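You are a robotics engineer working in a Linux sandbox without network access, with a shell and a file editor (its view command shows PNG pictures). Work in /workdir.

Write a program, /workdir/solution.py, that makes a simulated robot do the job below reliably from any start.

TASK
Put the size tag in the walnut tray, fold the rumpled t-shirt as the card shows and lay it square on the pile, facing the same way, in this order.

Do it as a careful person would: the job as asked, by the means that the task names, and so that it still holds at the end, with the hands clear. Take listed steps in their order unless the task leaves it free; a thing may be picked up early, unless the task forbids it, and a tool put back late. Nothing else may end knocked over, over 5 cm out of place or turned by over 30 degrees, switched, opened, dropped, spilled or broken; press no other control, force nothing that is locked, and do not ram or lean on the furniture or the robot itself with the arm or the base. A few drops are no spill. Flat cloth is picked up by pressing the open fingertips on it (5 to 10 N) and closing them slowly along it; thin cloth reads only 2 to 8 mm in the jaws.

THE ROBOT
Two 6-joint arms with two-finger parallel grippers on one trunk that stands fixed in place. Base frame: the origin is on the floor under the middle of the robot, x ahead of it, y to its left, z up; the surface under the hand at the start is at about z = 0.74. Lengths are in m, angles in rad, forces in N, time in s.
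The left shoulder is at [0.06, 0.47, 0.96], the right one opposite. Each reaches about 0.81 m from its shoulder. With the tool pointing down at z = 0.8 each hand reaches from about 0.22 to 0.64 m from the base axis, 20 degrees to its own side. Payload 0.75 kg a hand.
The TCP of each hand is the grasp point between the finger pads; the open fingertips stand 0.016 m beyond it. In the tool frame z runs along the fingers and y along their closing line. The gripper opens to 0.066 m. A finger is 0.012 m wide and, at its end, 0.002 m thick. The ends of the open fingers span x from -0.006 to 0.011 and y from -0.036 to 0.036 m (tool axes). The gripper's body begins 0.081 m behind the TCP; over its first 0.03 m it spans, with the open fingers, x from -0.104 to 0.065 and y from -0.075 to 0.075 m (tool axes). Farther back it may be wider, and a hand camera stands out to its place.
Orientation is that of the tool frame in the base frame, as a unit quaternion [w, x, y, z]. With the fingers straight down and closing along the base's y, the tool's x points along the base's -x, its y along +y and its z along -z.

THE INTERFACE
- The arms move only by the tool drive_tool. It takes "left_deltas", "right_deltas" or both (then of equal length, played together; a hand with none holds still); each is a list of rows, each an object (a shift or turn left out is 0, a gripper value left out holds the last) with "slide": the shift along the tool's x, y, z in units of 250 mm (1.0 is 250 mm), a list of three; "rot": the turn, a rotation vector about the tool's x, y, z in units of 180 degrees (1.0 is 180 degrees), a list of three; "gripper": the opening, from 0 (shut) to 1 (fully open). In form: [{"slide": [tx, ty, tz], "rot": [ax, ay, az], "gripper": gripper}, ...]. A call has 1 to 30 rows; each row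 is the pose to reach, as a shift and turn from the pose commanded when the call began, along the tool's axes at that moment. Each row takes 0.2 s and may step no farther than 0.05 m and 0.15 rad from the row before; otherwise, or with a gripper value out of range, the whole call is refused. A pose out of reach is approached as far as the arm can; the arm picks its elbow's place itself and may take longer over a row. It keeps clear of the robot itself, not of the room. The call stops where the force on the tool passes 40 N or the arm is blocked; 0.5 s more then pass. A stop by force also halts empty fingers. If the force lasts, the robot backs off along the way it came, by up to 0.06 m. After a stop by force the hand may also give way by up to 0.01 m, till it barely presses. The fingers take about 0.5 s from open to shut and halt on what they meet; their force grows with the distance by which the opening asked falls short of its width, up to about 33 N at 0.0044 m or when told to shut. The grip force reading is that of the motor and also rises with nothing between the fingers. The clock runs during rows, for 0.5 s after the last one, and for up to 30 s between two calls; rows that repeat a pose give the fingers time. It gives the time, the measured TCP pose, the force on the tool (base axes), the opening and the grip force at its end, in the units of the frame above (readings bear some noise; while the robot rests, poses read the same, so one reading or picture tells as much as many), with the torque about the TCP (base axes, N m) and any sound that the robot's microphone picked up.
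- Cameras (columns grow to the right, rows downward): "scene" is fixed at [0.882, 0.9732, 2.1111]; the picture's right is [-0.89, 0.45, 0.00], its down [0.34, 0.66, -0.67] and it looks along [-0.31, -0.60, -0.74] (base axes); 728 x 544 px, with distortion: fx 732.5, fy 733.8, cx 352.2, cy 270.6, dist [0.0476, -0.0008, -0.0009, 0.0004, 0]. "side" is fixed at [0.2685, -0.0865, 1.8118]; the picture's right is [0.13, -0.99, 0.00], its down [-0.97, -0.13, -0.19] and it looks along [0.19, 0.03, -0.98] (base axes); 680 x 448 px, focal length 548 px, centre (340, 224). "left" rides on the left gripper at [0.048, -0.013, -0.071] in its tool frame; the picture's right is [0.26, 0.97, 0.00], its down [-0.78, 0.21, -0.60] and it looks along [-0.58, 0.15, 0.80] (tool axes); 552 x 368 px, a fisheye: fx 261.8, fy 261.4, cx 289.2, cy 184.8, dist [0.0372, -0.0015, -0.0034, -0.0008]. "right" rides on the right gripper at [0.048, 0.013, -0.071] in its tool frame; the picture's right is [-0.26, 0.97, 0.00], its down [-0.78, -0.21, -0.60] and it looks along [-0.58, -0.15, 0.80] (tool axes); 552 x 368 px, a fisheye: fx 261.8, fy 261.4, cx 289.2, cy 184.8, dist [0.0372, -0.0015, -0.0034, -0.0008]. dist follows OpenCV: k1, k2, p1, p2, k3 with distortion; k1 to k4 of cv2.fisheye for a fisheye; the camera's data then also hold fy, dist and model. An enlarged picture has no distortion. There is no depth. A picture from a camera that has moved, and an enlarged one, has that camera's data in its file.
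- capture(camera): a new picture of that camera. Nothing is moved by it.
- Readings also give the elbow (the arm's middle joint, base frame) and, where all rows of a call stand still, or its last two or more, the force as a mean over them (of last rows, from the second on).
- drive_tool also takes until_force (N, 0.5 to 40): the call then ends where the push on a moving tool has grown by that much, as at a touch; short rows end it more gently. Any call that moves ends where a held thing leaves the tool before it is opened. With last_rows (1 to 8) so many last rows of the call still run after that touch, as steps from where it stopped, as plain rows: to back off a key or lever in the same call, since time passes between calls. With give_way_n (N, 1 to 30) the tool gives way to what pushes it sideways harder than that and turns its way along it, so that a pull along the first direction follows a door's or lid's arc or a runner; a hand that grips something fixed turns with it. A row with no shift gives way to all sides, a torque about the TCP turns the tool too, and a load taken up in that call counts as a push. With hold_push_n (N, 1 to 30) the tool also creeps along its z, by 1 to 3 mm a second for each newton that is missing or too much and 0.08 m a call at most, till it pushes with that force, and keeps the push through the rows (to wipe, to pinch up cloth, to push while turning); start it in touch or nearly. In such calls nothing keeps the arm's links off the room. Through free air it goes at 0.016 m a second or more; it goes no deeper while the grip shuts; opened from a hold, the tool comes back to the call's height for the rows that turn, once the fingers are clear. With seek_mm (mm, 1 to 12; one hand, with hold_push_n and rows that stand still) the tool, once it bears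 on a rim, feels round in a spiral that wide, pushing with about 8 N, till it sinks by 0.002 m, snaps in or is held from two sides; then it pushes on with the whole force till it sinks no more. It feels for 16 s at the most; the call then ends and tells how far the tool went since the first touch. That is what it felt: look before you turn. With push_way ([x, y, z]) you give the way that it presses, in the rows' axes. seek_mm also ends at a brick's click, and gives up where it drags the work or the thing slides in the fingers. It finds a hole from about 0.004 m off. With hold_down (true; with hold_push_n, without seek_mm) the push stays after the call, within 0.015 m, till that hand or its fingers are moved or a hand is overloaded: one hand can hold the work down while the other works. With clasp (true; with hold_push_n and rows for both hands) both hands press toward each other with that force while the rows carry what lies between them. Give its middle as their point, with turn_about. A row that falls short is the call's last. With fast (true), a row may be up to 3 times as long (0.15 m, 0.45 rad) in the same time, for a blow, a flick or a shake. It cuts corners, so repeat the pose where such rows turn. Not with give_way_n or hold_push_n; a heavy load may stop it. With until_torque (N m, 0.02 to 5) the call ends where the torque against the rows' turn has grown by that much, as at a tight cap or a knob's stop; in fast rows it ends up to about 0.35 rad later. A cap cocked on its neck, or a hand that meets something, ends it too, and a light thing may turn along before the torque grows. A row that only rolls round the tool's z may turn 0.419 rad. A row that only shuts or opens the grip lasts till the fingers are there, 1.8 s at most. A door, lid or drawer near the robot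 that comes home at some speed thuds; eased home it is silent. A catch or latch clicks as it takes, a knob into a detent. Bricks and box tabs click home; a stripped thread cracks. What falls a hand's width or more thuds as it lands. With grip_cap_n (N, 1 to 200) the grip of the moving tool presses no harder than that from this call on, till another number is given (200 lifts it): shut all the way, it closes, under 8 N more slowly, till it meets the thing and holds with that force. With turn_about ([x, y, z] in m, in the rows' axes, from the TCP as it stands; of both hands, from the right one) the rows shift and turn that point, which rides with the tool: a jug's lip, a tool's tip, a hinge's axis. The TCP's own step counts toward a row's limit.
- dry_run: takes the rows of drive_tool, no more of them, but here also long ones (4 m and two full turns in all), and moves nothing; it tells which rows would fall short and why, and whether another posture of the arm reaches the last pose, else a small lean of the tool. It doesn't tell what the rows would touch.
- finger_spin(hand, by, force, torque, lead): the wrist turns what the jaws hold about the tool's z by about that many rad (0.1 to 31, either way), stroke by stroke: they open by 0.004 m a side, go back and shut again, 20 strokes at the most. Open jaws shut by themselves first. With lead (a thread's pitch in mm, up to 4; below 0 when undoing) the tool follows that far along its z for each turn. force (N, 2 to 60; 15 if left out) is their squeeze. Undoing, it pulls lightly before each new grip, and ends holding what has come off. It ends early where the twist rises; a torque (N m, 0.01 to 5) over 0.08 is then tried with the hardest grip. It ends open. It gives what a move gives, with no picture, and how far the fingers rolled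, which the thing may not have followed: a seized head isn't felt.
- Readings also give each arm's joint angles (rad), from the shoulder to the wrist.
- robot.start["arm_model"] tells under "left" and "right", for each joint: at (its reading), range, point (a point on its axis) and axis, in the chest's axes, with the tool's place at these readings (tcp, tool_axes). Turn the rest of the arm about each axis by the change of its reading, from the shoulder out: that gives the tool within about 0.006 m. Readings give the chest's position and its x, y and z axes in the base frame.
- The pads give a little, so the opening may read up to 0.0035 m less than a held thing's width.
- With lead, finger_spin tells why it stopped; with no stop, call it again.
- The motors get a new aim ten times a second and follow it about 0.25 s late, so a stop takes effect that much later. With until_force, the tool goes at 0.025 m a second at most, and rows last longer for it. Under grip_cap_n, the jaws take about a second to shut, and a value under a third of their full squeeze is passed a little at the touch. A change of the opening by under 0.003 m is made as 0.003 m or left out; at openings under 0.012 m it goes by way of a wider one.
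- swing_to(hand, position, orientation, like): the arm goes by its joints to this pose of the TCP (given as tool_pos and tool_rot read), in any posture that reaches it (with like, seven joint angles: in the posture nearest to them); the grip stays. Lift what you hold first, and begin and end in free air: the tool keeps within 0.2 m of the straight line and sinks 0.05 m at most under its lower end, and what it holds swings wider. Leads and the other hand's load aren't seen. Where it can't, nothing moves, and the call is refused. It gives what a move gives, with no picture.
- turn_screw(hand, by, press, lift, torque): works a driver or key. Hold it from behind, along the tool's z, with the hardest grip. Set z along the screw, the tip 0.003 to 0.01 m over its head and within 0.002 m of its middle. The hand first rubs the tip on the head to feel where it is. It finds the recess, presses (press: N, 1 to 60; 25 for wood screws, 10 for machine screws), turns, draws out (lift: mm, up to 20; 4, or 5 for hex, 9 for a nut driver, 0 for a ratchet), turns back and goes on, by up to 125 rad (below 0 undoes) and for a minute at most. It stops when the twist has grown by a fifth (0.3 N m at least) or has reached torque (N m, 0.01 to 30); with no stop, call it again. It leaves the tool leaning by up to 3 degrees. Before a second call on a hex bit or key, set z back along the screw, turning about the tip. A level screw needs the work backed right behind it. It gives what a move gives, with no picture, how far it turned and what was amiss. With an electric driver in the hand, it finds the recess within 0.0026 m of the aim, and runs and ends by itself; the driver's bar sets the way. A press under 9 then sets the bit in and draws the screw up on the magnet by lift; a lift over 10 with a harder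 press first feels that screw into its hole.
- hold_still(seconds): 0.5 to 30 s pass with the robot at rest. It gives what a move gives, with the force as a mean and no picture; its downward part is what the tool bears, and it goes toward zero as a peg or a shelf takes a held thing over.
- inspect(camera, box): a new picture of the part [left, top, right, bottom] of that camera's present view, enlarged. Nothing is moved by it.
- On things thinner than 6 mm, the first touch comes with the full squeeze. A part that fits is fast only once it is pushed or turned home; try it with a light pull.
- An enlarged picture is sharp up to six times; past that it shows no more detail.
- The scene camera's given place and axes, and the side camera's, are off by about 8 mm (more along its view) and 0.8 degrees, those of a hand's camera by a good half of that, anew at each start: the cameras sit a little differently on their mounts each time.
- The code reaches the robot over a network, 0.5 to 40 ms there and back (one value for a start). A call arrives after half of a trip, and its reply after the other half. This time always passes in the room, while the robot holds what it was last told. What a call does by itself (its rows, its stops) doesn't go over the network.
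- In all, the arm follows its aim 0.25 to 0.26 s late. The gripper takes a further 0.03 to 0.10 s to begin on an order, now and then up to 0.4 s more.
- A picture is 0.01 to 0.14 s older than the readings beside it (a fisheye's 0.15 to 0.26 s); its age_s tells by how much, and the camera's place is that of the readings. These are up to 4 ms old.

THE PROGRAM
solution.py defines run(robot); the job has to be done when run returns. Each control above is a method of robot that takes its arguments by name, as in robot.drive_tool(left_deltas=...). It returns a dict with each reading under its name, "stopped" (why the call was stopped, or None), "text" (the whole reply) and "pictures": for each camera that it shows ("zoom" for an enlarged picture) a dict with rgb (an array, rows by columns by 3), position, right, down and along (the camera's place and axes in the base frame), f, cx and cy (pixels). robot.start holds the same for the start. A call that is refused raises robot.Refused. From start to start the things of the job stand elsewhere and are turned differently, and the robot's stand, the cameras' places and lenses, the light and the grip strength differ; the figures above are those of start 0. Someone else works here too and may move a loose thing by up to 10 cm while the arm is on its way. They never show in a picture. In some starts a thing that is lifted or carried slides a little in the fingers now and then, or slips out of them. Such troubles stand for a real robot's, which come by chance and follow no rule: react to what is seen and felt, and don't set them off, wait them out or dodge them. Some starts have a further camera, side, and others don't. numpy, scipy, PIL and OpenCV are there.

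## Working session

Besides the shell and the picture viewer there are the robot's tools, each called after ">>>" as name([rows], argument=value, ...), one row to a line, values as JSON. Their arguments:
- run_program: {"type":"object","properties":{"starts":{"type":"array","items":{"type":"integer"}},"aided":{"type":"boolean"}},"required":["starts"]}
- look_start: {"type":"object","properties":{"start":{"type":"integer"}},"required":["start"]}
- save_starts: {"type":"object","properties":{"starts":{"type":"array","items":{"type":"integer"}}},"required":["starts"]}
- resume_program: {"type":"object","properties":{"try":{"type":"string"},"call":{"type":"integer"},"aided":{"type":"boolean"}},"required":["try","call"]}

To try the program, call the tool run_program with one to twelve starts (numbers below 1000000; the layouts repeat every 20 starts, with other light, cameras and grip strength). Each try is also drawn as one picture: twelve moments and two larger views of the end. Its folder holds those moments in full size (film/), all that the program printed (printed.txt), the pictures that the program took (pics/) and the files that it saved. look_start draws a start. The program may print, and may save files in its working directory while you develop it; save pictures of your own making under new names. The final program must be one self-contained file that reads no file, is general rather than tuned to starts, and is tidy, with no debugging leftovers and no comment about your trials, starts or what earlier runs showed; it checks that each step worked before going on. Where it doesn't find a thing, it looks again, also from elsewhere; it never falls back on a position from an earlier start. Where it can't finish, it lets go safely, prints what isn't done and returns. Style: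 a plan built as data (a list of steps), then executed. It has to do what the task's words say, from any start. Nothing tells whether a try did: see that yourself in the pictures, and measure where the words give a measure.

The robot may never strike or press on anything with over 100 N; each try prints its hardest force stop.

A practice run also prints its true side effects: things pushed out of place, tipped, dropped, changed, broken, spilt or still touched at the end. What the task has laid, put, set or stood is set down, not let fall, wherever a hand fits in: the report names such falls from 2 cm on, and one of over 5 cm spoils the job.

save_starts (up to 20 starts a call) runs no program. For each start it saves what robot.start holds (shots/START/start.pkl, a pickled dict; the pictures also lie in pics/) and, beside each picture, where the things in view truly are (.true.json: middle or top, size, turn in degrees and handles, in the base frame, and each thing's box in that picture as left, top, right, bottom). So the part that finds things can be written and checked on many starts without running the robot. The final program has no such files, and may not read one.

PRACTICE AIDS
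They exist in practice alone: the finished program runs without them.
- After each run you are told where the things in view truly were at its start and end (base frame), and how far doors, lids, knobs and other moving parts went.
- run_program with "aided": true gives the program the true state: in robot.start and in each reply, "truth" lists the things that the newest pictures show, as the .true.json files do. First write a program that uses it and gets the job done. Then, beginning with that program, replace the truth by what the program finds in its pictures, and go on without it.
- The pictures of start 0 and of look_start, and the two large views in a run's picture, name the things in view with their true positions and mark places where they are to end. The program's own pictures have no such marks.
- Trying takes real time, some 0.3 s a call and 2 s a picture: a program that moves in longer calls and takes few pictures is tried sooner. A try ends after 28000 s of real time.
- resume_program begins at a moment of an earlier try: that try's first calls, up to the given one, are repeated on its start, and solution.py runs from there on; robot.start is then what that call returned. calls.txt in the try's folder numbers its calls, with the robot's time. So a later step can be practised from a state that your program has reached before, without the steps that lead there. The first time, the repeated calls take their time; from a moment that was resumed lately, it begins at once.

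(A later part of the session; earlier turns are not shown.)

```bash
cd /workdir; ls; ls dev dev/parts runs | head -120; cat solution.py; cat dev/devkit.py
```

```text
dev
pics
runs
shots
solution.py
start0
v
dev:
__pycache__
ba.py
ba2.py
build.py
cam.py
core.py
devkit.py
lib.py
mock.py
parts
show.py
t_cal.py
t_cal2.py
t_cal3.py
t_field.py
t_find.py
t_map.py
tops.py

dev/parts:
10_geometry.py
20_views.py
30_map.py
35_find.py
40_body.py
50_cloth.py

runs:
002_start0
003_start0
004_start0
004_start10
004_start19
004_start8
005_start0
005_start10
005_start19
005_start7
005_start8
005_start9
006_start0
006_start27
006_start47
006_start7
007_start0
007_start13
007_start20
007_start33
007_start40
007_start53
008_start0
008_start13
008_start2
008_start20
008_start22
008_start33
009_start20
010_start13
011_start0
011_start12
011_start18
011_start27
011_start33
011_start6
014_start20
import sys; sys.path.insert(0,'/workdir/dev')
from devkit import *
@guarded
def run(r):
    K=startno(); x=X(r); x.survey(); x.y0={8:0.0,13:0.0,6:-0.02,11:0.03}[K%20]; xh=max(0.215,x.edge+0.015)
    x.pass1(xh+0.03); g,m=x.look('pass1')
    x.shoulders(g,m,xh,[0.13,0.155,0.18][K//20%3]); g,m=x.look('spread'); F=x.frame(g,m)
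    x.side(F,g,m,'left'); g,m=x.look('left')
    x.side(F,g,m,'right'); g,m=x.look('right')
    x.hem(g,m); x.look('hem')
import os, builtins, pickle, time, numpy as np
import core as C
from core import *
np.set_printoptions(precision=4,suppress=True,linewidth=220)
_log=None
def log(*a):
    global _log
    if _log is None: _log=open('log.txt','w')
    builtins.print(*a,file=_log); _log.flush()
def startno(): return int(os.getcwd().split('start')[-1].split('_')[0])
def things(tr):
    T={}
    for t in (tr['things'] if isinstance(tr,dict) else tr or []):
        if 'top' in t: continue
        n=t['name']; T['shirt' if n.startswith('rumpled') else ('top' if t['centre'][2]>0.76 else 'bottom') if n.startswith('folded') else n]=t
    return T
class Spy:
    """wraps the robot: keeps the newest truth and logs stops"""
    def __init__(s,r): s.r=r; s.start=r.start; s.Refused=r.Refused; s.T=things(r.start.get('truth'))
    def __getattr__(s,n):
        f=getattr(s.r,n)
        def g(**k):
            o=f(**k); s.T.update(things(o.get('truth')))
            if o.get('stopped'): log('  STOPPED',n,o['clock'],o['stopped'])
            if n=='drive_tool':
                extra=[l for l in o['text'].split('\n') if l and not l.startswith(('left_','right_','chest','clock','left joints','right joints','stopped','stops so far','truth'))]
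                if extra: log('  note',o['clock'],str(extra)[:300])
            return o
        return g
def save(name,obj): pickle.dump(obj,open(name+'.pkl','wb'))
def guarded(f):
    def run(robot):
        import traceback
        T0=time.time()
        try: f(Spy(robot))
        except Exception: log('CRASH',traceback.format_exc()); builtins.print('CRASH')
        log('real',round(time.time()-T0))
    return run
C.TRACE=log
LOOK=[(0.33,0.19,1.10,-0.9,-0.1),(0.50,0.17,1.06,-0.9,0.15)]
class X:
    """experiment bench"""
    def __init__(s,r):
        s.r=r; s.b=Body(r); s.n=0; s.y0=0.0
    def survey(s):
        b=s.b; V=[]
        for row in SURVEY:
            b.move({h:[mirrored(h,*row)] for h in HANDS},grip=1,rest=1); V+=[b.view(h) for h in HANDS]
        s.eyes={h:Eye([v for v in V if v.hand==h]) for h in HANDS}
        P=calibrate(V,{h:s.eyes[h].field for h in HANDS}); save('cal',(V,dict(s.r.T),P)); s.V=V
        g=Grid((0.12,0.9),(-0.72,0.6),0.003); ch=Chart(g,V,s.eyes,0.742); s.pile=find_pile(ch)
        bare=ch.seen&(np.abs(ch.blue)<0.1)&(np.abs(ch.green)<0.1); col=np.abs(g.xy[0,:,1])<0.3
        s.edge=g.xy[np.argmax(bare[:,col].mean(1)>0.7),0,0]; log('edge',s.edge,'t',b.state['clock'])
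    def cloth(s,V,z=0.744,foot=False):
        g=Grid((0.14,0.82),(s.y0-0.34,s.y0+0.34)); ch=Chart(g,V,s.eyes,z)
        return g,g.blobs(g.opened((ch.footprint if foot else ch.cloth)&(s.pile.distance(g.xy)>0.008),0.002))[0]
    def look(s,name,poses=LOOK):
        b=s.b; V=[]; rows=poses if b.aim('left')[0]+b.aim('right')[0]<0.8 else poses[::-1]
        for row in rows:
            b.move({h:[mirrored(h,*row,s.y0)] for h in HANDS},grip=1,rest=1); V+=[b.view(h) for h in HANDS]
        s.n+=1; t=s.r.T.get('shirt'); save(f'look{s.n}_{name}',(V,dict(s.r.T))); s.V=V
        if t: log(name,'t',b.state['clock'],'own',t['own_corners'],'neck',t['neck'],'open',t['lies_open'],'top',t['top_z'])
        return s.cloth(V)
    def pair(s,rows,w,yaw,lean=0.3):
        return {h:[pose_at((x,s.y0+SIGN[h]*w),z,-SIGN[h]*yaw if yaw is not None else s.b.aim(h)[3],lean*way(-SIGN[h]*0.7)) for x,z in rows] for h in HANDS}
    def lift(s,z,hs=HANDS): return {h:[np.r_[s.b.aim(h)[:2],z,s.b.aim(h)[3:]]] for h in hs}
    def pass1(s,xh):
        b=s.b; g,m=s.cloth(s.V,foot=True); tips=[t for t in find_tips(g,m) if t[2]<1.8]
        l,r=max(((l,r) for l in tips for r in tips if l[0][1]-r[0][1]>0.08),key=lambda p:p[0][0][1]-p[1][0][1]-1.5*(p[0][0][0]+p[1][0][0]))
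        log('tips',l,r,s.r.T['shirt']['own_corners'])
        pinch(b,{h:(t[0]+0.012*way(t[1]),t[1]) for h,t in zip(HANDS,(l,r))},grip=0.6,over=0.88)
        up=s.lift(0.85); a=s.pair([(0.42,1.0)],0.14,0.8); c=s.pair([(0.45,1.22),(xh+0.37,1.21),(xh+0.37,1.14),(xh+0.28,1.0),(xh+0.12,0.82),(xh+0.06,0.775),(xh,0.758)],0.155,0.8,0.4)
        b.move({h:up[h]+a[h]+c[h] for h in HANDS}); log('held',[b.opening(h) for h in HANDS]); let_go(b,HANDS)
    def shoulders(s,g,m,xh,a):
        b=s.b; t=s.r.T['shirt']; oc=np.array(t['own_corners'])[:,:2]; n=np.array(t['neck'][:2]); F=Box(n,heading(n-(oc[0]+oc[1])/2),(1,1)); L=F.local(g.xy[m]); sp={}; back=[]
        for h in HANDS:
            top=L[:,0]>-0.12; ac=min(a,(L[top,1]*SIGN[h]).max()-0.02); al=L[np.abs(L[:,1]-SIGN[h]*ac)<0.003,0].max()-0.017
            sp[h]=(F.world(al,SIGN[h]*ac),-0.5*SIGN[h]); back.append((al,ac))
        al,ac=np.array(back).T; w=(np.hypot(ac,0.6*al).mean()); log('shoulder',al,ac,w)
        pinch(b,sp); xe=xh+0.41+al.mean()*0.8; H=0.74+0.41+al.mean()*0.6
        up=s.lift(0.83); c=s.pair([(0.48,1.0),(0.40,H+0.08),(xh+0.02,H+0.07),(xh+0.02,H+0.02),(xh+0.09,H-0.06),(xe-0.10,0.83),(xe-0.04,0.775),(xe,0.757)],w,0.5,0.2)
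        b.move({h:up[h]+c[h] for h in HANDS}); log('held',[b.opening(h) for h in HANDS]); let_go(b,HANDS)
    def frame(s,g,m):
        o=g.outline(m); x0=np.percentile(o[:,0],5); low=o[o[:,0]<x0+0.18]; B=Box((x0+0.3,np.mean([low[:,1].min(),low[:,1].max()])),0,(0.6,np.ptp(low[:,1])-0.01)).fitted(low)
        hem=B.world(-B.size[0]/2,0); L=Box(hem,B.angle,(1,1)).local(o); horns=[o[np.where((L[:,1]*k>0.02)&(L[:,1]*k<0.09),L[:,0],-1).argmax()] for k in (1,-1)]
        n=np.mean(horns,0); F=Box(hem,heading(n-hem),(np.linalg.norm(n-hem),B.size[1])); log('frame',hem,np.degrees([B.angle,F.angle]),F.size); return F
    def side(s,F,g,m,h,half=0.0925):
        b=s.b; k=SIGN[h]; o=HANDS[h=='left']; L=F.local(g.outline(m))*[1,k]
        corner=L[np.argmax(L[:,1]-L[:,0])]; up=L[L[:,0]>0.2]; tip=up[np.argmax(up[:,1]+0.3*up[:,0])]
        P={o:corner+[0.018,-0.013],h:tip+[-0.006,-0.016]}; log('side',h,corner,tip)
        pinch(b,{n:(F.world(p[0],k*p[1]),F.angle-k*np.pi/2*(1 if n==h else -1)) for n,p in P.items()},grip=0.45)
        W={}
        for n,p in P.items():
            r=(max(p[1],0.195) if n==h else p[1])-half; a=b.aim(n); r0=p[1]-half
            W[n]=[pose_at(F.world(p[0],k*(half+(r0 if t<1.5 else r)*np.cos(t))),0.762+0.7*r*np.sin(t),a[3],a[4:]) for t in np.linspace(0,np.pi,7)[1:]]
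        b.move(W,step=0.035); log('laid',{n:b.pose(n)-W[n][-1] for n in W},[b.opening(n) for n in W]); let_go(b,HANDS,0.4)
    def hem(s,g,m,total=0.222):
        b=s.b; o=g.outline(m); B=Box.about(o).fitted(o); L=B.local(o); lo=-B.size[0]/2; hi=L[:,0].max(); log('strip',B.middle,np.degrees(B.angle),B.size,hi-lo)
        w=B.size[1]/2-0.022; P={h:(lo+0.016,SIGN[h]*w) for h in HANDS}
        pinch(b,{h:(B.world(*p),B.angle-0.4*SIGN[h]) for h,p in P.items()},grip=0.5)
        fold=hi-total+0.006; r=fold-lo-0.016
        W={h:[pose_at(B.world(fold-r*np.cos(t),p[1]),0.765+0.7*r*np.sin(t)+0.005*t,b.aim(h)[3],b.aim(h)[4:]) for t in np.linspace(0,np.pi,9)[1:]] for h,p in P.items()}
        b.move(W,step=0.04); log('laid',{n:b.pose(n)-W[n][-1] for n in W},[b.opening(n) for n in W]); let_go(b,HANDS,0.4)
```

```bash
cd /workdir/dev; cat parts/10_geometry.py parts/20_views.py
```

```text
"""Puts the size tag in the tray, folds the t-shirt as the card shows and lays it on the pile.

The arms first calibrate themselves from their hand cameras. Every later step looks at the table
from above, acts on what it sees and checks the result.
"""
from itertools import combinations

import cv2
import numpy as np
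from scipy import ndimage
from scipy.optimize import least_squares, minimize
from scipy.spatial.transform import Rotation

HANDS = ("left", "right")
SIGN = {"left": 1, "right": -1}
TABLE = 0.74
TAG_SIZE = (0.09, 0.04, 0.018)
UP = np.array([0.0, 0.0, 1.0])


class Failed(Exception):
    """A step can't be finished."""


# ---------------------------------------------------------------- geometry


def vec(*values):
    return np.array(values, float)


def unit(v):
    return np.asarray(v, float) / (np.linalg.norm(v, axis=-1, keepdims=True) + 1e-12)


def at(xy, z):
    return vec(xy[0], xy[1], z)


def heading(v):
    return float(np.arctan2(v[1], v[0]))


def way(angle):
    return vec(np.cos(angle), np.sin(angle))


def wrap(angle, period=2 * np.pi):
    return (angle + period / 2) % period - period / 2


def turn(rotvec):
    return cv2.Rodrigues(np.asarray(rotvec, float))[0]


def rotvec_of(rot):
    return Rotation.from_matrix(rot).as_rotvec()


def from_quaternion(q):
    return Rotation.from_quat(np.roll(q, -1)).as_matrix()


def pose_at(xy, z, yaw, lean=(0.0, 0.0)):
    """A tool pose as six numbers: place, the heading of the hand's front, and the fingers' lean from straight down."""
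    return vec(xy[0], xy[1], z, yaw, lean[0], lean[1])


def frame_of(pose):
    return pose[:3], turn([pose[5], -pose[4], 0]) @ turn(UP * pose[3]) @ np.diag([-1.0, 1.0, -1.0])


def pose_of(pos, rot):
    lean = unit(rot[:2, 2]) * np.arccos(np.clip(-rot[2, 2], -1, 1))
    return pose_at(pos, pos[2], heading(-turn([-lean[1], lean[0], 0]) @ rot[:, 0]), lean)


def shifted(pose, by):
    return pose + np.r_[by, np.zeros(6 - len(by))]


class Arm:
    """One arm's kinematics, with the errors of its joint readings and of its camera's mount."""

    UPPER, FORE, HAND = 0.30594, 0.3, 0.2

    def __init__(self, hand):
        self.shoulder = vec(0.06, 0.47 * SIGN[hand], 0.96)
        self.errors = np.zeros(12)

    def bearing(self, pos):
        return heading(pos[:2] - self.shoulder[:2])

    def forward(self, q):
        waist = turn(UP * q[0])
        upper = waist @ turn([0, q[1], 0])
        fore = upper @ turn([0, q[2], 0])
        rot = fore @ turn(UP * q[3]) @ turn([0, q[4], 0]) @ turn(UP * q[5])
        return self.shoulder + self.UPPER * upper[:, 2] + self.FORE * fore[:, 2] + self.HAND * rot[:, 2], rot

    def inverse(self, pos, rot):
        wrist = pos - self.HAND * rot[:, 2] - self.shoulder
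        span = min(np.linalg.norm(wrist), self.UPPER + self.FORE - 1e-6)
        inner = np.arccos((span**2 + self.UPPER**2 - self.FORE**2) / (2 * span * self.UPPER))
        bend = np.arccos((span**2 - self.UPPER**2 - self.FORE**2) / (2 * self.UPPER * self.FORE))
        waist, upper = heading(wrist), np.arctan2(np.hypot(*wrist[:2]), wrist[2]) - inner
        m = (turn(UP * waist) @ turn([0, upper + bend, 0])).T @ rot
        pitch = np.arccos(np.clip(m[2, 2], -1, 1))
        return vec(waist, upper, bend, np.arctan2(m[1, 2], m[0, 2]), pitch, np.arctan2(m[2, 1], -m[2, 0]))

    def true_pose(self, pos, rot):
        return pose_of(*self.forward(self.inverse(pos, rot) + self.errors[:6]))

    def frame_to_ask(self, pose):
        return self.forward(self.inverse(*frame_of(pose)) - self.errors[:6])

    def reaches(self, pose):
        q = self.inverse(*frame_of(pose)) - self.errors[:6]
        return q[1] < 1.385 and q[2] > 0.32 and abs(q[3]) < 2.0 and 0.25 < q[4] < 2.14 and abs(q[5]) < 2.95

    def eased(self, pose, towards=None):
        """The pose with the least further lean that brings it within reach, or None."""
        lean = np.r_[np.zeros(4), way(self.bearing(pose) if towards is None else towards)]
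        for extra in sorted(np.arange(-1.2, 1.5, 0.02), key=abs):
            if self.reaches(pose + extra * lean):
                return pose + extra * lean
        return None

    def camera(self, view, errors=None):
        """The true place and axes (as rows) of the hand camera that took a view."""
        errors = self.errors if errors is None else errors
        pos, rot = self.forward(view.joints + errors[:6])
        return pos + rot @ (view.mount_place + errors[9:]), view.mount_axes @ (rot @ turn(errors[6:9])).T


# ---------------------------------------------------------------- pictures


class View:
    """A picture from a hand's fisheye camera, with the arm's posture at that moment."""

    def __init__(self, hand, arm, picture, pos, rot):
        self.hand, self.arm, self.rgb = hand, arm, picture["rgb"]
        self.focal = vec(picture["f"], picture.get("fy", picture["f"]))
        self.centre = vec(picture["cx"], picture["cy"])
        self.lens = np.r_[np.asarray(picture["dist"], float)[3::-1], 1.0]
        self.joints = arm.inverse(pos, rot)
        self.mount_place = rot.T @ (np.asarray(picture["position"]) - pos)
        self.mount_axes = unit(np.array([picture["right"], picture["down"], picture["along"]])) @ rot

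    def rays(self, pixels):
        """Directions in the camera's own axes."""
        spread = (np.reshape(pixels, (-1, 2)) - self.centre) / self.focal
        angle = bent = np.linalg.norm(spread, axis=1)
        for _ in range(8):
            angle = bent / np.polyval(self.lens, angle**2)
        return np.c_[unit(spread) * np.sin(angle)[:, None], np.cos(angle)]

    def pixels(self, points):
        place, axes = self.arm.camera(self)
        local = (points - place) @ axes.T
        angle = np.minimum(np.arctan2(np.linalg.norm(local[..., :2], axis=-1), local[..., 2]), 1.5)
        return unit(local[..., :2]) * (angle * np.polyval(self.lens, angle**2))[..., None] * self.focal + self.centre


def clear_field(views):
    """The part of a hand camera's picture that is free: bounded by the edges that stay put as the hand moves."""
    slopes = []
    for view in views:
        light = np.log(cv2.GaussianBlur(view.rgb.astype(np.float32), (0, 0), 1.2) + 8)
        slopes.append(np.sqrt(sum((slope**2).sum(2) for slope in np.gradient(light, axis=(0, 1)))))
    labels, _ = ndimage.label(np.percentile(slopes, 30, axis=0) > 0.035)
    outlines = (labels > 0) & (np.bincount(labels.ravel())[labels] > 250)
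    room = ndimage.distance_transform_edt(~outlines)
    labels, _ = ndimage.label(room > 14)
    widest = labels == np.argmax(np.bincount(labels.ravel())[1:]) + 1
    return ndimage.distance_transform_edt(~widest) < 11


def matched_rays(views, fields):
    """Pairs of sight lines to the same spot: the two views' numbers and the two rays."""
    sift, found = cv2.SIFT_create(1200, contrastThreshold=0.015), []
    for view in views:
        grey = (255 * (cv2.cvtColor(view.rgb, cv2.COLOR_RGB2GRAY) / 255.0) ** 0.6).astype(np.uint8)
        spots, looks = sift.detectAndCompute(grey, fields[view.hand].astype(np.uint8))
        found.append((view.rays([s.pt for s in spots]), unit(np.sqrt(looks))) if len(spots) > 2 else None)
    pairs = []
    for a, b in combinations([i for i, f in enumerate(found) if f], 2):
        if np.linalg.norm(views[a].arm.camera(views[a])[0] - views[b].arm.camera(views[b])[0]) < 0.04:
            continue
        gaps = np.sqrt(np.maximum(2 - 2 * found[a][1] @ found[b][1].T, 0))
        best, two = gaps.argmin(1), np.partition(gaps, 1, axis=1)
        good = (two[:, 0] < 0.78 * two[:, 1]) & (gaps.argmin(0)[best] == np.arange(len(best)))
        pairs.append(np.c_[np.tile([a, b], (good.sum(), 1)), found[a][0][good], found[b][0][best[good]]])
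    pairs = np.vstack(pairs)
    return pairs[:, 0].astype(int), pairs[:, 1].astype(int), pairs[:, 2:5], pairs[:, 5:]


def calibrate(views, fields):
    """Sets the arms' errors so that matched sight lines meet; gives the spots where they do."""
    a, b, ray_a, ray_b = matched_rays(views, fields)
    spread = np.repeat([0.02, 0.008, 0.008, 0.05, 0.02, 0.04, 0.008, 0.0035], [1, 1, 1, 1, 1, 1, 3, 3])
    arm = Arm("left")
    usual = arm.inverse(*frame_of(pose_at((0.45, 0.2), TABLE, -0.6)))  # here the readings' height can be trusted

    def lines(x):
        errors = dict(zip(HANDS, x.reshape(2, 12) * spread))
        places, axes = map(np.array, zip(*(v.arm.camera(v, errors[v.hand]) for v in views)))
        return places[a], np.einsum("ni,nij->nj", ray_a, axes[a]), places[b], np.einsum("ni,nij->nj", ray_b, axes[b])

    def miss(x):
        from_a, along_a, from_b, along_b = lines(x)
        base = unit(from_b - from_a)
        across_a, across_b = np.cross(base, along_a), np.cross(base, along_b)
        return (across_a * along_b).sum(1) / np.sqrt((across_a**2 + across_b**2).sum(1) + 1e-4)

    def residuals(x, scale):
        m = miss(x) / scale
        heights = [arm.forward(usual + e[:6])[0][2] - TABLE for e in x.reshape(2, 12) * spread]
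        return np.r_[0.5 * np.sign(m) * np.sqrt(np.log1p(m * m)), x, np.divide(heights, 0.0003)]

    x = np.zeros(24)
    for gate, scale in ((0.12, 0.02), (0.04, 0.006), (0.012, 0.002)):
        keep = np.abs(miss(x)) < gate
        a, b, ray_a, ray_b = a[keep], b[keep], ray_a[keep], ray_b[keep]
        x = least_squares(residuals, x, args=(scale,), max_nfev=15, ftol=1e-4).x
    for view in views:
        view.arm.errors = x.reshape(2, 12)[HANDS.index(view.hand)] * spread
    from_a, along_a, from_b, along_b = lines(x)
    normal = np.cross(along_a, along_b)
    depth = (np.cross(from_b - from_a, along_b) * normal).sum(1) / ((normal**2).sum(1) + 1e-9)
    good = (np.abs(miss(x)) < 0.003) & (np.linalg.norm(normal, axis=1) > 0.2) & (depth > 0.05)
    return (from_a + depth[:, None] * along_a)[good]
```

```bash
cd /workdir/dev; cat parts/30_map.py parts/35_find.py parts/40_body.py parts/50_cloth.py; cat build.py mock.py
```

```text
# ---------------------------------------------------------------- the table from above


class Eye:
    """What is known of one hand camera: its free field, and the table's colour in its pictures."""

    def __init__(self, views):
        self.field = clear_field(views)
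        patch = Grid((0.32, 0.6), (-0.6, 0.6), 0.01)
        samples = []
        for view in views:
            colour, seen = patch.sample(view, self.tints(view), TABLE, self.field)
            colour = colour[seen > 0.6]
            samples.append(colour[colour[:, 2] > np.percentile(colour[:, 2], 40)] if len(colour) else colour)
        self.table = np.median(np.vstack(samples), axis=0)

    @staticmethod
    def tints(view):
        """Per pixel, as logarithms: green over red, blue over green, and brightness."""
        red, green, blue = np.moveaxis(np.log(cv2.GaussianBlur(view.rgb.astype(np.float32), (0, 0), 0.7) + 8), 2, 0)
        return np.dstack([green - red, blue - green, (red + green + blue) / 3])


class Grid:
    """Square cells over a part of the table; rows run along x, columns along y."""

    def __init__(self, xs, ys, cell=0.002):
        self.cell, self.origin = cell, vec(xs[0], ys[0])
        self.xy = np.dstack(np.meshgrid(np.arange(*xs, cell), np.arange(*ys, cell), indexing="ij"))

    @classmethod
    def around(cls, xy, radius, cell=0.002):
        return cls((xy[0] - radius, xy[0] + radius), (xy[1] - radius, xy[1] + radius), cell)

    def sample(self, view, image, z, field):
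        """An image laid on the plane at height z, and how steeply each cell is seen (0: not at all)."""
        points = np.dstack([self.xy, np.full(self.xy.shape[:2], z)])
        u, v = np.moveaxis(view.pixels(points).astype(np.float32), 2, 0)
        inside = cv2.remap(field.astype(np.float32), u, v, cv2.INTER_LINEAR) > 0.99
        return cv2.remap(image, u, v, cv2.INTER_LINEAR), inside * unit(view.arm.camera(view)[0] - points)[..., 2]

    def read(self, layer, points):
        index = np.moveaxis((np.asarray(points) - self.origin) / self.cell, -1, 0)
        return ndimage.map_coordinates(layer.astype(np.float32), index.reshape(2, -1), order=1, mode="nearest").reshape(index.shape[1:])

    def opened(self, mask, radius):
        size = 2 * int(round(radius / self.cell)) + 1
        disc = cv2.getStructuringElement(cv2.MORPH_ELLIPSE, (size, size))
        return cv2.morphologyEx(mask.astype(np.uint8), cv2.MORPH_OPEN, disc) > 0

    def distance(self, mask):
        """Signed distance to a mask's outline, positive outside."""
        outside, inside = ndimage.distance_transform_edt(~mask), ndimage.distance_transform_edt(mask)
        return np.where(mask, 0.5 - inside, outside - 0.5) * self.cell

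    def blobs(self, mask, least=0.0):
        """The mask's connected parts of at least that area, largest first, their holes filled."""
        labels, count = ndimage.label(mask)
        areas = np.bincount(labels.ravel(), minlength=count + 1)[1:] * self.cell**2
        return [ndimage.binary_fill_holes(labels == i + 1) for i in np.argsort(-areas) if areas[i] >= least]

    def outline(self, mask):
        contours, _ = cv2.findContours(mask.astype(np.uint8), cv2.RETR_EXTERNAL, cv2.CHAIN_APPROX_NONE)
        return max(contours, key=len)[:, 0, ::-1] * self.cell + self.origin

    def area(self, mask):
        return mask.sum() * self.cell**2


class Chart:
    """Several views laid on one plane. Colours are given against the table's."""

    def __init__(self, grid, views, eyes, z):
        self.grid, layers, steep = grid, [], []
        for view in views:
            eye = eyes[view.hand]
            layer, seen = grid.sample(view, eye.tints(view), z, eye.field)
            layers.append(layer - eye.table)
            steep.append(np.where(seen > 0.5, seen, 0))
        layers, steep = np.array(layers), np.array(steep)
        weights = steep**12
        self.seen = steep.max(0) > 0
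        self.green, self.blue, self.light = np.moveaxis((layers * weights[..., None]).sum(0) / (weights.sum(0)[..., None] + 1e-12), 2, 0)
        self.least_green = np.where(steep > 0, layers[..., 0], np.inf).min(0)
        self.cloth = self.seen & (self.green > 0.24)
        self.footprint = self.seen & (self.least_green > 0.18)


# ---------------------------------------------------------------- finding things


class Box:
    """A rectangle on the table: its middle, the heading of its length, and its length and width."""

    def __init__(self, middle, angle, size):
        self.middle, self.angle, self.size = np.asarray(middle, float), float(angle), np.asarray(size, float)

    @classmethod
    def about(cls, points):
        middle, size, degrees = cv2.minAreaRect(np.float32(points))
        angle = np.radians(degrees) + (np.pi / 2 if size[0] < size[1] else 0)
        return cls(middle, wrap(angle, np.pi), sorted(size, reverse=True))

    @property
    def axes(self):
        return np.array([way(self.angle), way(self.angle + np.pi / 2)])

    def local(self, points):
        return (np.asarray(points) - self.middle) @ self.axes.T

    def world(self, along, across):
        return self.middle + np.stack(np.broadcast_arrays(along, across), -1) @ self.axes

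    def distance(self, points):
        """Signed distance to the outline, positive outside."""
        beyond = np.abs(self.local(points)) - self.size / 2
        return np.linalg.norm(np.maximum(beyond, 0), axis=-1) + np.minimum(beyond.max(-1), 0)

    def fitted(self, outline, give=0.003):
        """This box drawn onto an outline, heedless of rounded corners and bits that stick out."""
        start = np.r_[self.middle, self.angle, self.size]
        x = least_squares(lambda x: Box(x[:2], x[2], x[3:]).distance(outline), start, loss="cauchy", f_scale=give).x
        return Box(x[:2], x[2], x[3:])


def commonest(values, width):
    values = np.asarray(values)
    near = np.abs(values[:, None] - values) < width
    return float(np.median(values[near[near.sum(1).argmax()]]))


def find_tray(chart):
    """The dark reddish square."""
    grid = chart.grid
    wood = chart.seen & (chart.green < -0.09) & (chart.light < -0.35)
    for blob in grid.blobs(grid.opened(ndimage.binary_fill_holes(wood), 0.012), 0.006):
        box = Box.about(grid.outline(blob))
        if 0.1 < box.size[1] and box.size[0] < 0.17 and grid.area(blob) > 0.75 * box.size.prod():
            return box.fitted(grid.outline(blob))
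    return None


def find_pile(chart):
    """The green rectangle with a light print on it, its heading towards the collar."""
    grid = chart.grid
    found = []
    for blob in grid.blobs(grid.opened(chart.cloth, 0.002), 0.02):
        outline = grid.outline(blob)
        box = Box.about(outline).fitted(outline)
        found.append((grid.area(blob & ~chart.cloth) - 0.1 * np.abs(box.distance(outline)).mean(), box, outline))
    if not found:
        return None
    _, box, outline = max(found, key=lambda f: f[0])
    along, across = box.local(outline).T
    ends = [(along * end > 0.35 * box.size[0]) & (np.abs(across) < 0.42 * box.size[1]) for end in (1, -1)]
    waviness = [np.std(along[end] - np.polyval(np.polyfit(across[end], along[end], 1), across[end])) for end in ends]
    return box if waviness[0] >= waviness[1] else Box(box.middle, wrap(box.angle + np.pi), box.size)


def find_tag(chart, within):
    """The light wooden oblong with dark lettering, somewhere in a mask."""
    grid = chart.grid
    wood = np.clip((-chart.blue - chart.green) / 0.08, -1, 1) * (chart.green < 0.1) - (chart.green >= 0.1)
    score = np.where(chart.seen, wood, 0).astype(np.float32)
    reach = int(0.07 / grid.cell)
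    offsets = np.dstack(np.mgrid[-reach : reach + 1, -reach : reach + 1]) * grid.cell
    best = (-np.inf, None)
    for angle in np.arange(0, np.pi, np.pi / 60):
        distance = Box((0, 0), angle, TAG_SIZE[:2]).distance(offsets)
        inside, ring = distance < 0, (distance > 0.002) & (distance < 0.012)
        match = cv2.filter2D(score, -1, np.float32(inside / inside.sum() - ring / ring.sum()), borderType=cv2.BORDER_REPLICATE)
        match = np.where(within, match, -np.inf)
        index = np.unravel_index(match.argmax(), match.shape)
        if match[index] > best[0]:
            best = (match[index], Box(grid.xy[index], wrap(angle, np.pi), TAG_SIZE[:2]))
    return best


def find_tips(grid, mask, arm=0.035):
    """The sharp corners of a mask's outline: place, the heading into the cloth, and their angle."""
    outline = ndimage.gaussian_filter1d(grid.outline(mask), 1.0, axis=0, mode="wrap")
    steps = int(arm / grid.cell / 1.1)
    before, after = unit(np.roll(outline, steps, 0) - outline), unit(np.roll(outline, -steps, 0) - outline)
    inward = unit(before + after)
    angle = np.arccos(np.clip((before * after).sum(1), -1, 1))
    angle[grid.read(mask, outline + 0.01 * inward) < 0.5] = np.pi
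    sharpest = (angle == ndimage.minimum_filter1d(angle, 2 * steps + 1, mode="wrap")) & (angle < 2.2)
    return [(outline[i], heading(inward[i]), angle[i]) for i in np.nonzero(sharpest)[0]]


# ---------------------------------------------------------------- moving


class Body:
    """Moves both hands through true poses and takes their pictures."""

    def __init__(self, robot):
        self.robot, self.state = robot, robot.start
        self.arms = {hand: Arm(hand) for hand in HANDS}
        self.asked = {hand: self.reading(hand) for hand in HANDS}

    def reading(self, hand):
        return np.array(self.state[hand + "_tool_pos"], float), from_quaternion(self.state[hand + "_tool_rot"])

    def pose(self, hand):
        return self.arms[hand].true_pose(*self.reading(hand))

    def aim(self, hand):
        return self.arms[hand].true_pose(*self.asked[hand])

    def opening(self, hand):
        return self.state[hand + "_opening"]

    def view(self, hand):
        return View(hand, self.arms[hand], self.robot.capture(camera=hand)["pictures"][hand], *self.reading(hand))

    def move(self, ways, grip=None, step=0.045, rest=0):
        """Takes each hand through its poses, all in step. False if the robot stopped on the way."""
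        rows = {hand: [self.aim(hand)] for hand in ways}
        last = {hand: rows[hand][0] for hand in ways}
        for goals in zip(*ways.values()):
            spans = {hand: goal - last[hand] for hand, goal in zip(ways, goals)}
            for part in self._parts(spans.values(), step):
                eased = {hand: self._eased(hand, last[hand] + part * span) for hand, span in spans.items()}
                hops = {hand: eased[hand] - rows[hand][-1] for hand in ways}
                parts = self._parts(hops.values(), 0.047, 0.14)
                for hand in ways:
                    rows[hand] += [rows[hand][-1] + p * hops[hand] for p in parts]
            last = dict(zip(ways, goals))
        frames = {hand: [self.arms[hand].frame_to_ask(row) for row in rows[hand][1:]] for hand in ways}
        frames = {hand: path + path[-1:] * rest for hand, path in frames.items()}
        count = len(next(iter(frames.values())))
        return all(self._drive({h: path[i : i + 30] for h, path in frames.items()}, grip) for i in range(0, count, 30))

    def set_grip(self, hands, grip):
        return self._drive({hand: [self.asked[hand]] for hand in hands}, grip)

    def _eased(self, hand, pose):
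        eased = self.arms[hand].eased(pose)
        if eased is None:
            raise Failed(f"the {hand} hand can't reach {np.round(pose[:3], 2)}")
        return eased

    @staticmethod
    def _parts(spans, step, swing=0.13):
        count = max(max(np.linalg.norm(s[:3]) / step, (abs(s[3]) + np.linalg.norm(s[4:])) / swing) for s in spans)
        count = max(1, int(np.ceil(count)))
        return np.arange(1, count + 1) / count

    def _drive(self, frames, grip):
        calls = {}
        for hand, path in frames.items():
            pos, rot = self.asked[hand]
            rows = [{"slide": (rot.T @ (p - pos) / 0.25).tolist(), "rot": (rotvec_of(rot.T @ r) / np.pi).tolist()} for p, r in path]
            calls[hand + "_deltas"] = rows if grip is None else [dict(row, gripper=float(grip)) for row in rows]
        self.state = self.robot.drive_tool(**calls)
        for hand, path in frames.items():
            astray = np.linalg.norm(self.reading(hand)[0] - path[-1][0]) > 0.035
            self.asked[hand] = self.reading(hand) if self.state["stopped"] or astray else path[-1]
        return not self.state["stopped"]


def mirrored(hand, x, y, z, yaw, lean, middle=0.0):
    """A pose given for the left hand, or its mirror image about y = middle for the right one."""
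    s = SIGN[hand]
    return pose_at((x, middle + s * y), z, s * yaw, lean * way(s * yaw))


SURVEY = [
    (0.28, 0.14, 1.03, -0.4, -0.15),
    (0.40, 0.15, 1.08, -0.9, 0.0),
    (0.52, 0.14, 1.02, -0.5, 0.45),
    (0.40, 0.17, 0.95, -1.2, 0.1),
    (0.46, 0.30, 1.03, -0.9, 0.0),
    (0.44, 0.44, 1.08, 0.0, -0.05),
    (0.33, 0.36, 0.96, 0.3, 0.0),
    (0.26, 0.44, 1.08, -0.1, -0.25),
    (0.30, 0.28, 1.10, -0.7, -0.35),
]


# ---------------------------------------------------------------- handling cloth


def touching(pose, z):
    """The pose, at the height where the fingertips just touch a surface at z."""
    lean = np.linalg.norm(pose[4:])
    return np.r_[pose[:2], z + 0.016 * np.cos(lean) + 0.006 * np.sin(lean), pose[3:]]


def level_pose(arm, xy, z, yaw):
    """A pose with both fingertips on the surface about xy, closing as nearly across yaw as the arm's reach allows."""
    bearing = arm.bearing(xy)
    off = wrap(yaw - bearing, np.pi)
    for share in np.linspace(1, 0, 11):
        facing = bearing + share * off
        for lean in sorted(np.arange(-0.3, 0.6 + 0.3 * (1 - share), 0.03), key=lambda t: abs(t - 0.06)):
            tips = xy - 0.016 * np.sin(lean) * way(facing)
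            pose = touching(pose_at(tips, z, facing, lean * way(facing)), z)
            if arm.reaches(shifted(pose, -0.012 * UP)) and arm.reaches(shifted(pose, 0.03 * UP)):
                return pose
    return None


def press_down(body, poses, grip):
    """Lowers the open fingertips from just above their poses until each hand bears on the surface."""
    body.move({h: [shifted(p, 0.04 * UP), shifted(p, 0.024 * UP), shifted(p, 0.008 * UP)] for h, p in poses.items()}, grip)
    goals = {h: shifted(p, body.aim(h)[:3] - body.pose(h)[:3] - 0.002 * UP) for h, p in poses.items()}
    for _ in range(4):
        before = {h: (body.pose(h)[2], body.aim(h)[2]) for h in goals}
        if not body.move({h: [goal] for h, goal in goals.items()}, grip, step=0.007):
            return
        lag = {h: body.pose(h)[2] - before[h][0] - body.aim(h)[2] + before[h][1] for h in goals}
        TRACE("press", {h: (body.pose(h)[:3] - poses[h][:3], round(lag[h], 4), body.state[h + "_force"]) for h in goals})
        goals = {h: shifted(body.aim(h), -0.004 * UP) for h in goals if lag[h] < 0.0028}
        if not goals:
            return


def pinch(body, spots, z=TABLE, grip=0.55, over=0.86):
    """Pinches the cloth at each hand's spot (place, yaw). True if every hand then holds some."""
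    poses = {h: level_pose(body.arms[h], xy, z, yaw) for h, (xy, yaw) in spots.items()}
    if any(p is None for p in poses.values()):
        raise Failed("the cloth lies out of reach")
    body.move({h: [np.r_[p[:2], over, p[3:]]] for h, p in poses.items()}, grip)
    press_down(body, poses, grip)
    for _ in range(3):
        if body.set_grip(list(spots), 0.0) and all(body.opening(h) < 0.02 for h in spots):
            break
    TRACE("pinch", body.state["clock"], {h: (body.opening(h), body.pose(h)[:3] - poses[h][:3]) for h in spots})
    return holding(body, spots)


def holding(body, hands):
    return all(body.opening(h) > 0.0007 for h in hands)


def let_go(body, hands, grip=0.45):
    body.set_grip(hands, grip)
    ways = {}
    for hand in hands:
        back = shifted(body.aim(hand), -0.03 * frame_of(body.aim(hand))[1][:, 2])
        ways[hand] = [back, shifted(back, 0.08 * UP)]
    body.move(ways)


def TRACE(*a):
    pass


import glob
src=''.join(open(f).read() for f in sorted(glob.glob('/workdir/dev/parts/*.py')))
open('/workdir/dev/core.py','w').write(src.rstrip('\n')+'\n')
"""kinematic stand-in: replays a run's survey, then shows a drawn flat shirt; checks the row limits"""
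import sys,os,pickle,runpy,numpy as np,cv2,types
sys.path.insert(0,'/workdir/dev')
import core as C
from scipy.spatial.transform import Rotation as Rot
class Refused(Exception): pass
class Mock:
    Refused=Refused
    def __init__(s,run,looks=None):
        s.V,s.T=pickle.load(open(f'/workdir/runs/{run}/cal.pkl','rb'))[:2]; s.k=0; s.t=0; s.looks=looks or []
        if 'shirt' not in s.T: s.T['shirt']=s.T['rumpled green t-shirt']
        s.pose={h:C.frame_of(C.mirrored(h,0.3,0.15,1.05,0,0)) for h in C.HANDS}; s.g={h:0.066 for h in C.HANDS}; s.start=s.state(); s.start['pictures']={}
        s.field={h:C.clear_field([v for v in s.V if v.hand==h]) for h in C.HANDS}; s.calls=0
    def state(s):
        d={'clock':round(s.t,1),'stopped':None,'text':''}
        for h in C.HANDS:
            p,R=s.pose[h]; p=p.copy(); p[2]=max(p[2]+0.005,0.757)
            d[h+'_tool_pos']=p; d[h+'_tool_rot']=np.roll(Rot.from_matrix(R).as_quat(),1); d[h+'_opening']=s.g[h]; d[h+'_force']=[0,0,0]; d[h+'_finger_force']=0
        return d
    def drive_tool(s,**k):
        n=set(); s.calls+=1
        for h in C.HANDS:
            rows=k.get(h+'_deltas')
            if not rows: continue
            n.add(len(rows)); p0,R0=s.pose[h]; p,R=p0,R0
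            for r in rows:
                q=p0+R0@np.array(r['slide'])*0.25; Q=R0@C.turn(np.array(r['rot'])*np.pi)
                if np.linalg.norm(q-p)>0.05 or np.linalg.norm(C.rotvec_of(R.T@Q))>0.15: raise Refused(f'step {h} {np.linalg.norm(q-p)} {np.linalg.norm(C.rotvec_of(R.T@Q))}')
                p,R=q,Q
                if 'gripper' in r: s.g[h]=max(0.003,r['gripper']*0.066)
            s.pose[h]=(p,R)
        assert len(n)==1 and max(n)<=30
        s.t+=0.5+0.2*max(n); return s.state()
    def capture(s,camera):
        v=[v for v in s.V if v.hand==camera][min(s.k//2,len(s.V)//2-1)]; s.k+=1; T=dict(s.T); st=s.state(); p,R=st[camera+'_tool_pos'],s.pose[camera][1]; rgb=v.rgb
        if s.k<=len(s.V): p,R=v.arm.forward(v.joints)
        ax=v.mount_axes@R.T; pic=dict(rgb=rgb,position=p+R@v.mount_place,right=ax[0],down=ax[1],along=ax[2],f=v.focal[0],fy=v.focal[1],cx=v.centre[0],cy=v.centre[1],dist=v.lens[3::-1])
        if s.k>len(s.V):
            w=C.View(camera,v.arm,pic,p,R); rgb=np.zeros_like(rgb); rgb[:]=(180,165,135)
            half=np.array([(0,0),(0,.155),(.24,.155),(.235,.185),(.32,.235),(.385,.13),(.405,.068),(.42,.054),(.41,0)]); P=np.r_[half,half[::-1]*[1,-1]]+[0.23,0]
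            P=np.vstack([np.linspace(a,b,12) for a,b in zip(P,np.roll(P,-1,0))]); cv2.fillPoly(rgb,[w.pixels(np.c_[P,np.full(len(P),0.744)]).astype(np.int32)],(55,110,70)); pic['rgb']=rgb
            T['shirt']=dict(T['shirt'],neck=[0.64,0,0.74],own_corners=[[.23,-.155,.74],[.23,.155,.74],[0,0,0],[0,0,0]])
        return {'pictures':{camera:pic},'truth':list(T.values())}
if __name__=='__main__':
    d='/tmp/mock_start'+sys.argv[2]; os.makedirs(d,exist_ok=True); os.chdir(d); m=Mock(sys.argv[1])
    runpy.run_path('/workdir/solution.py')['run'](m); print('calls',m.calls,'t',m.t); print(open('log.txt').read()[-int(sys.argv[3]):])
```

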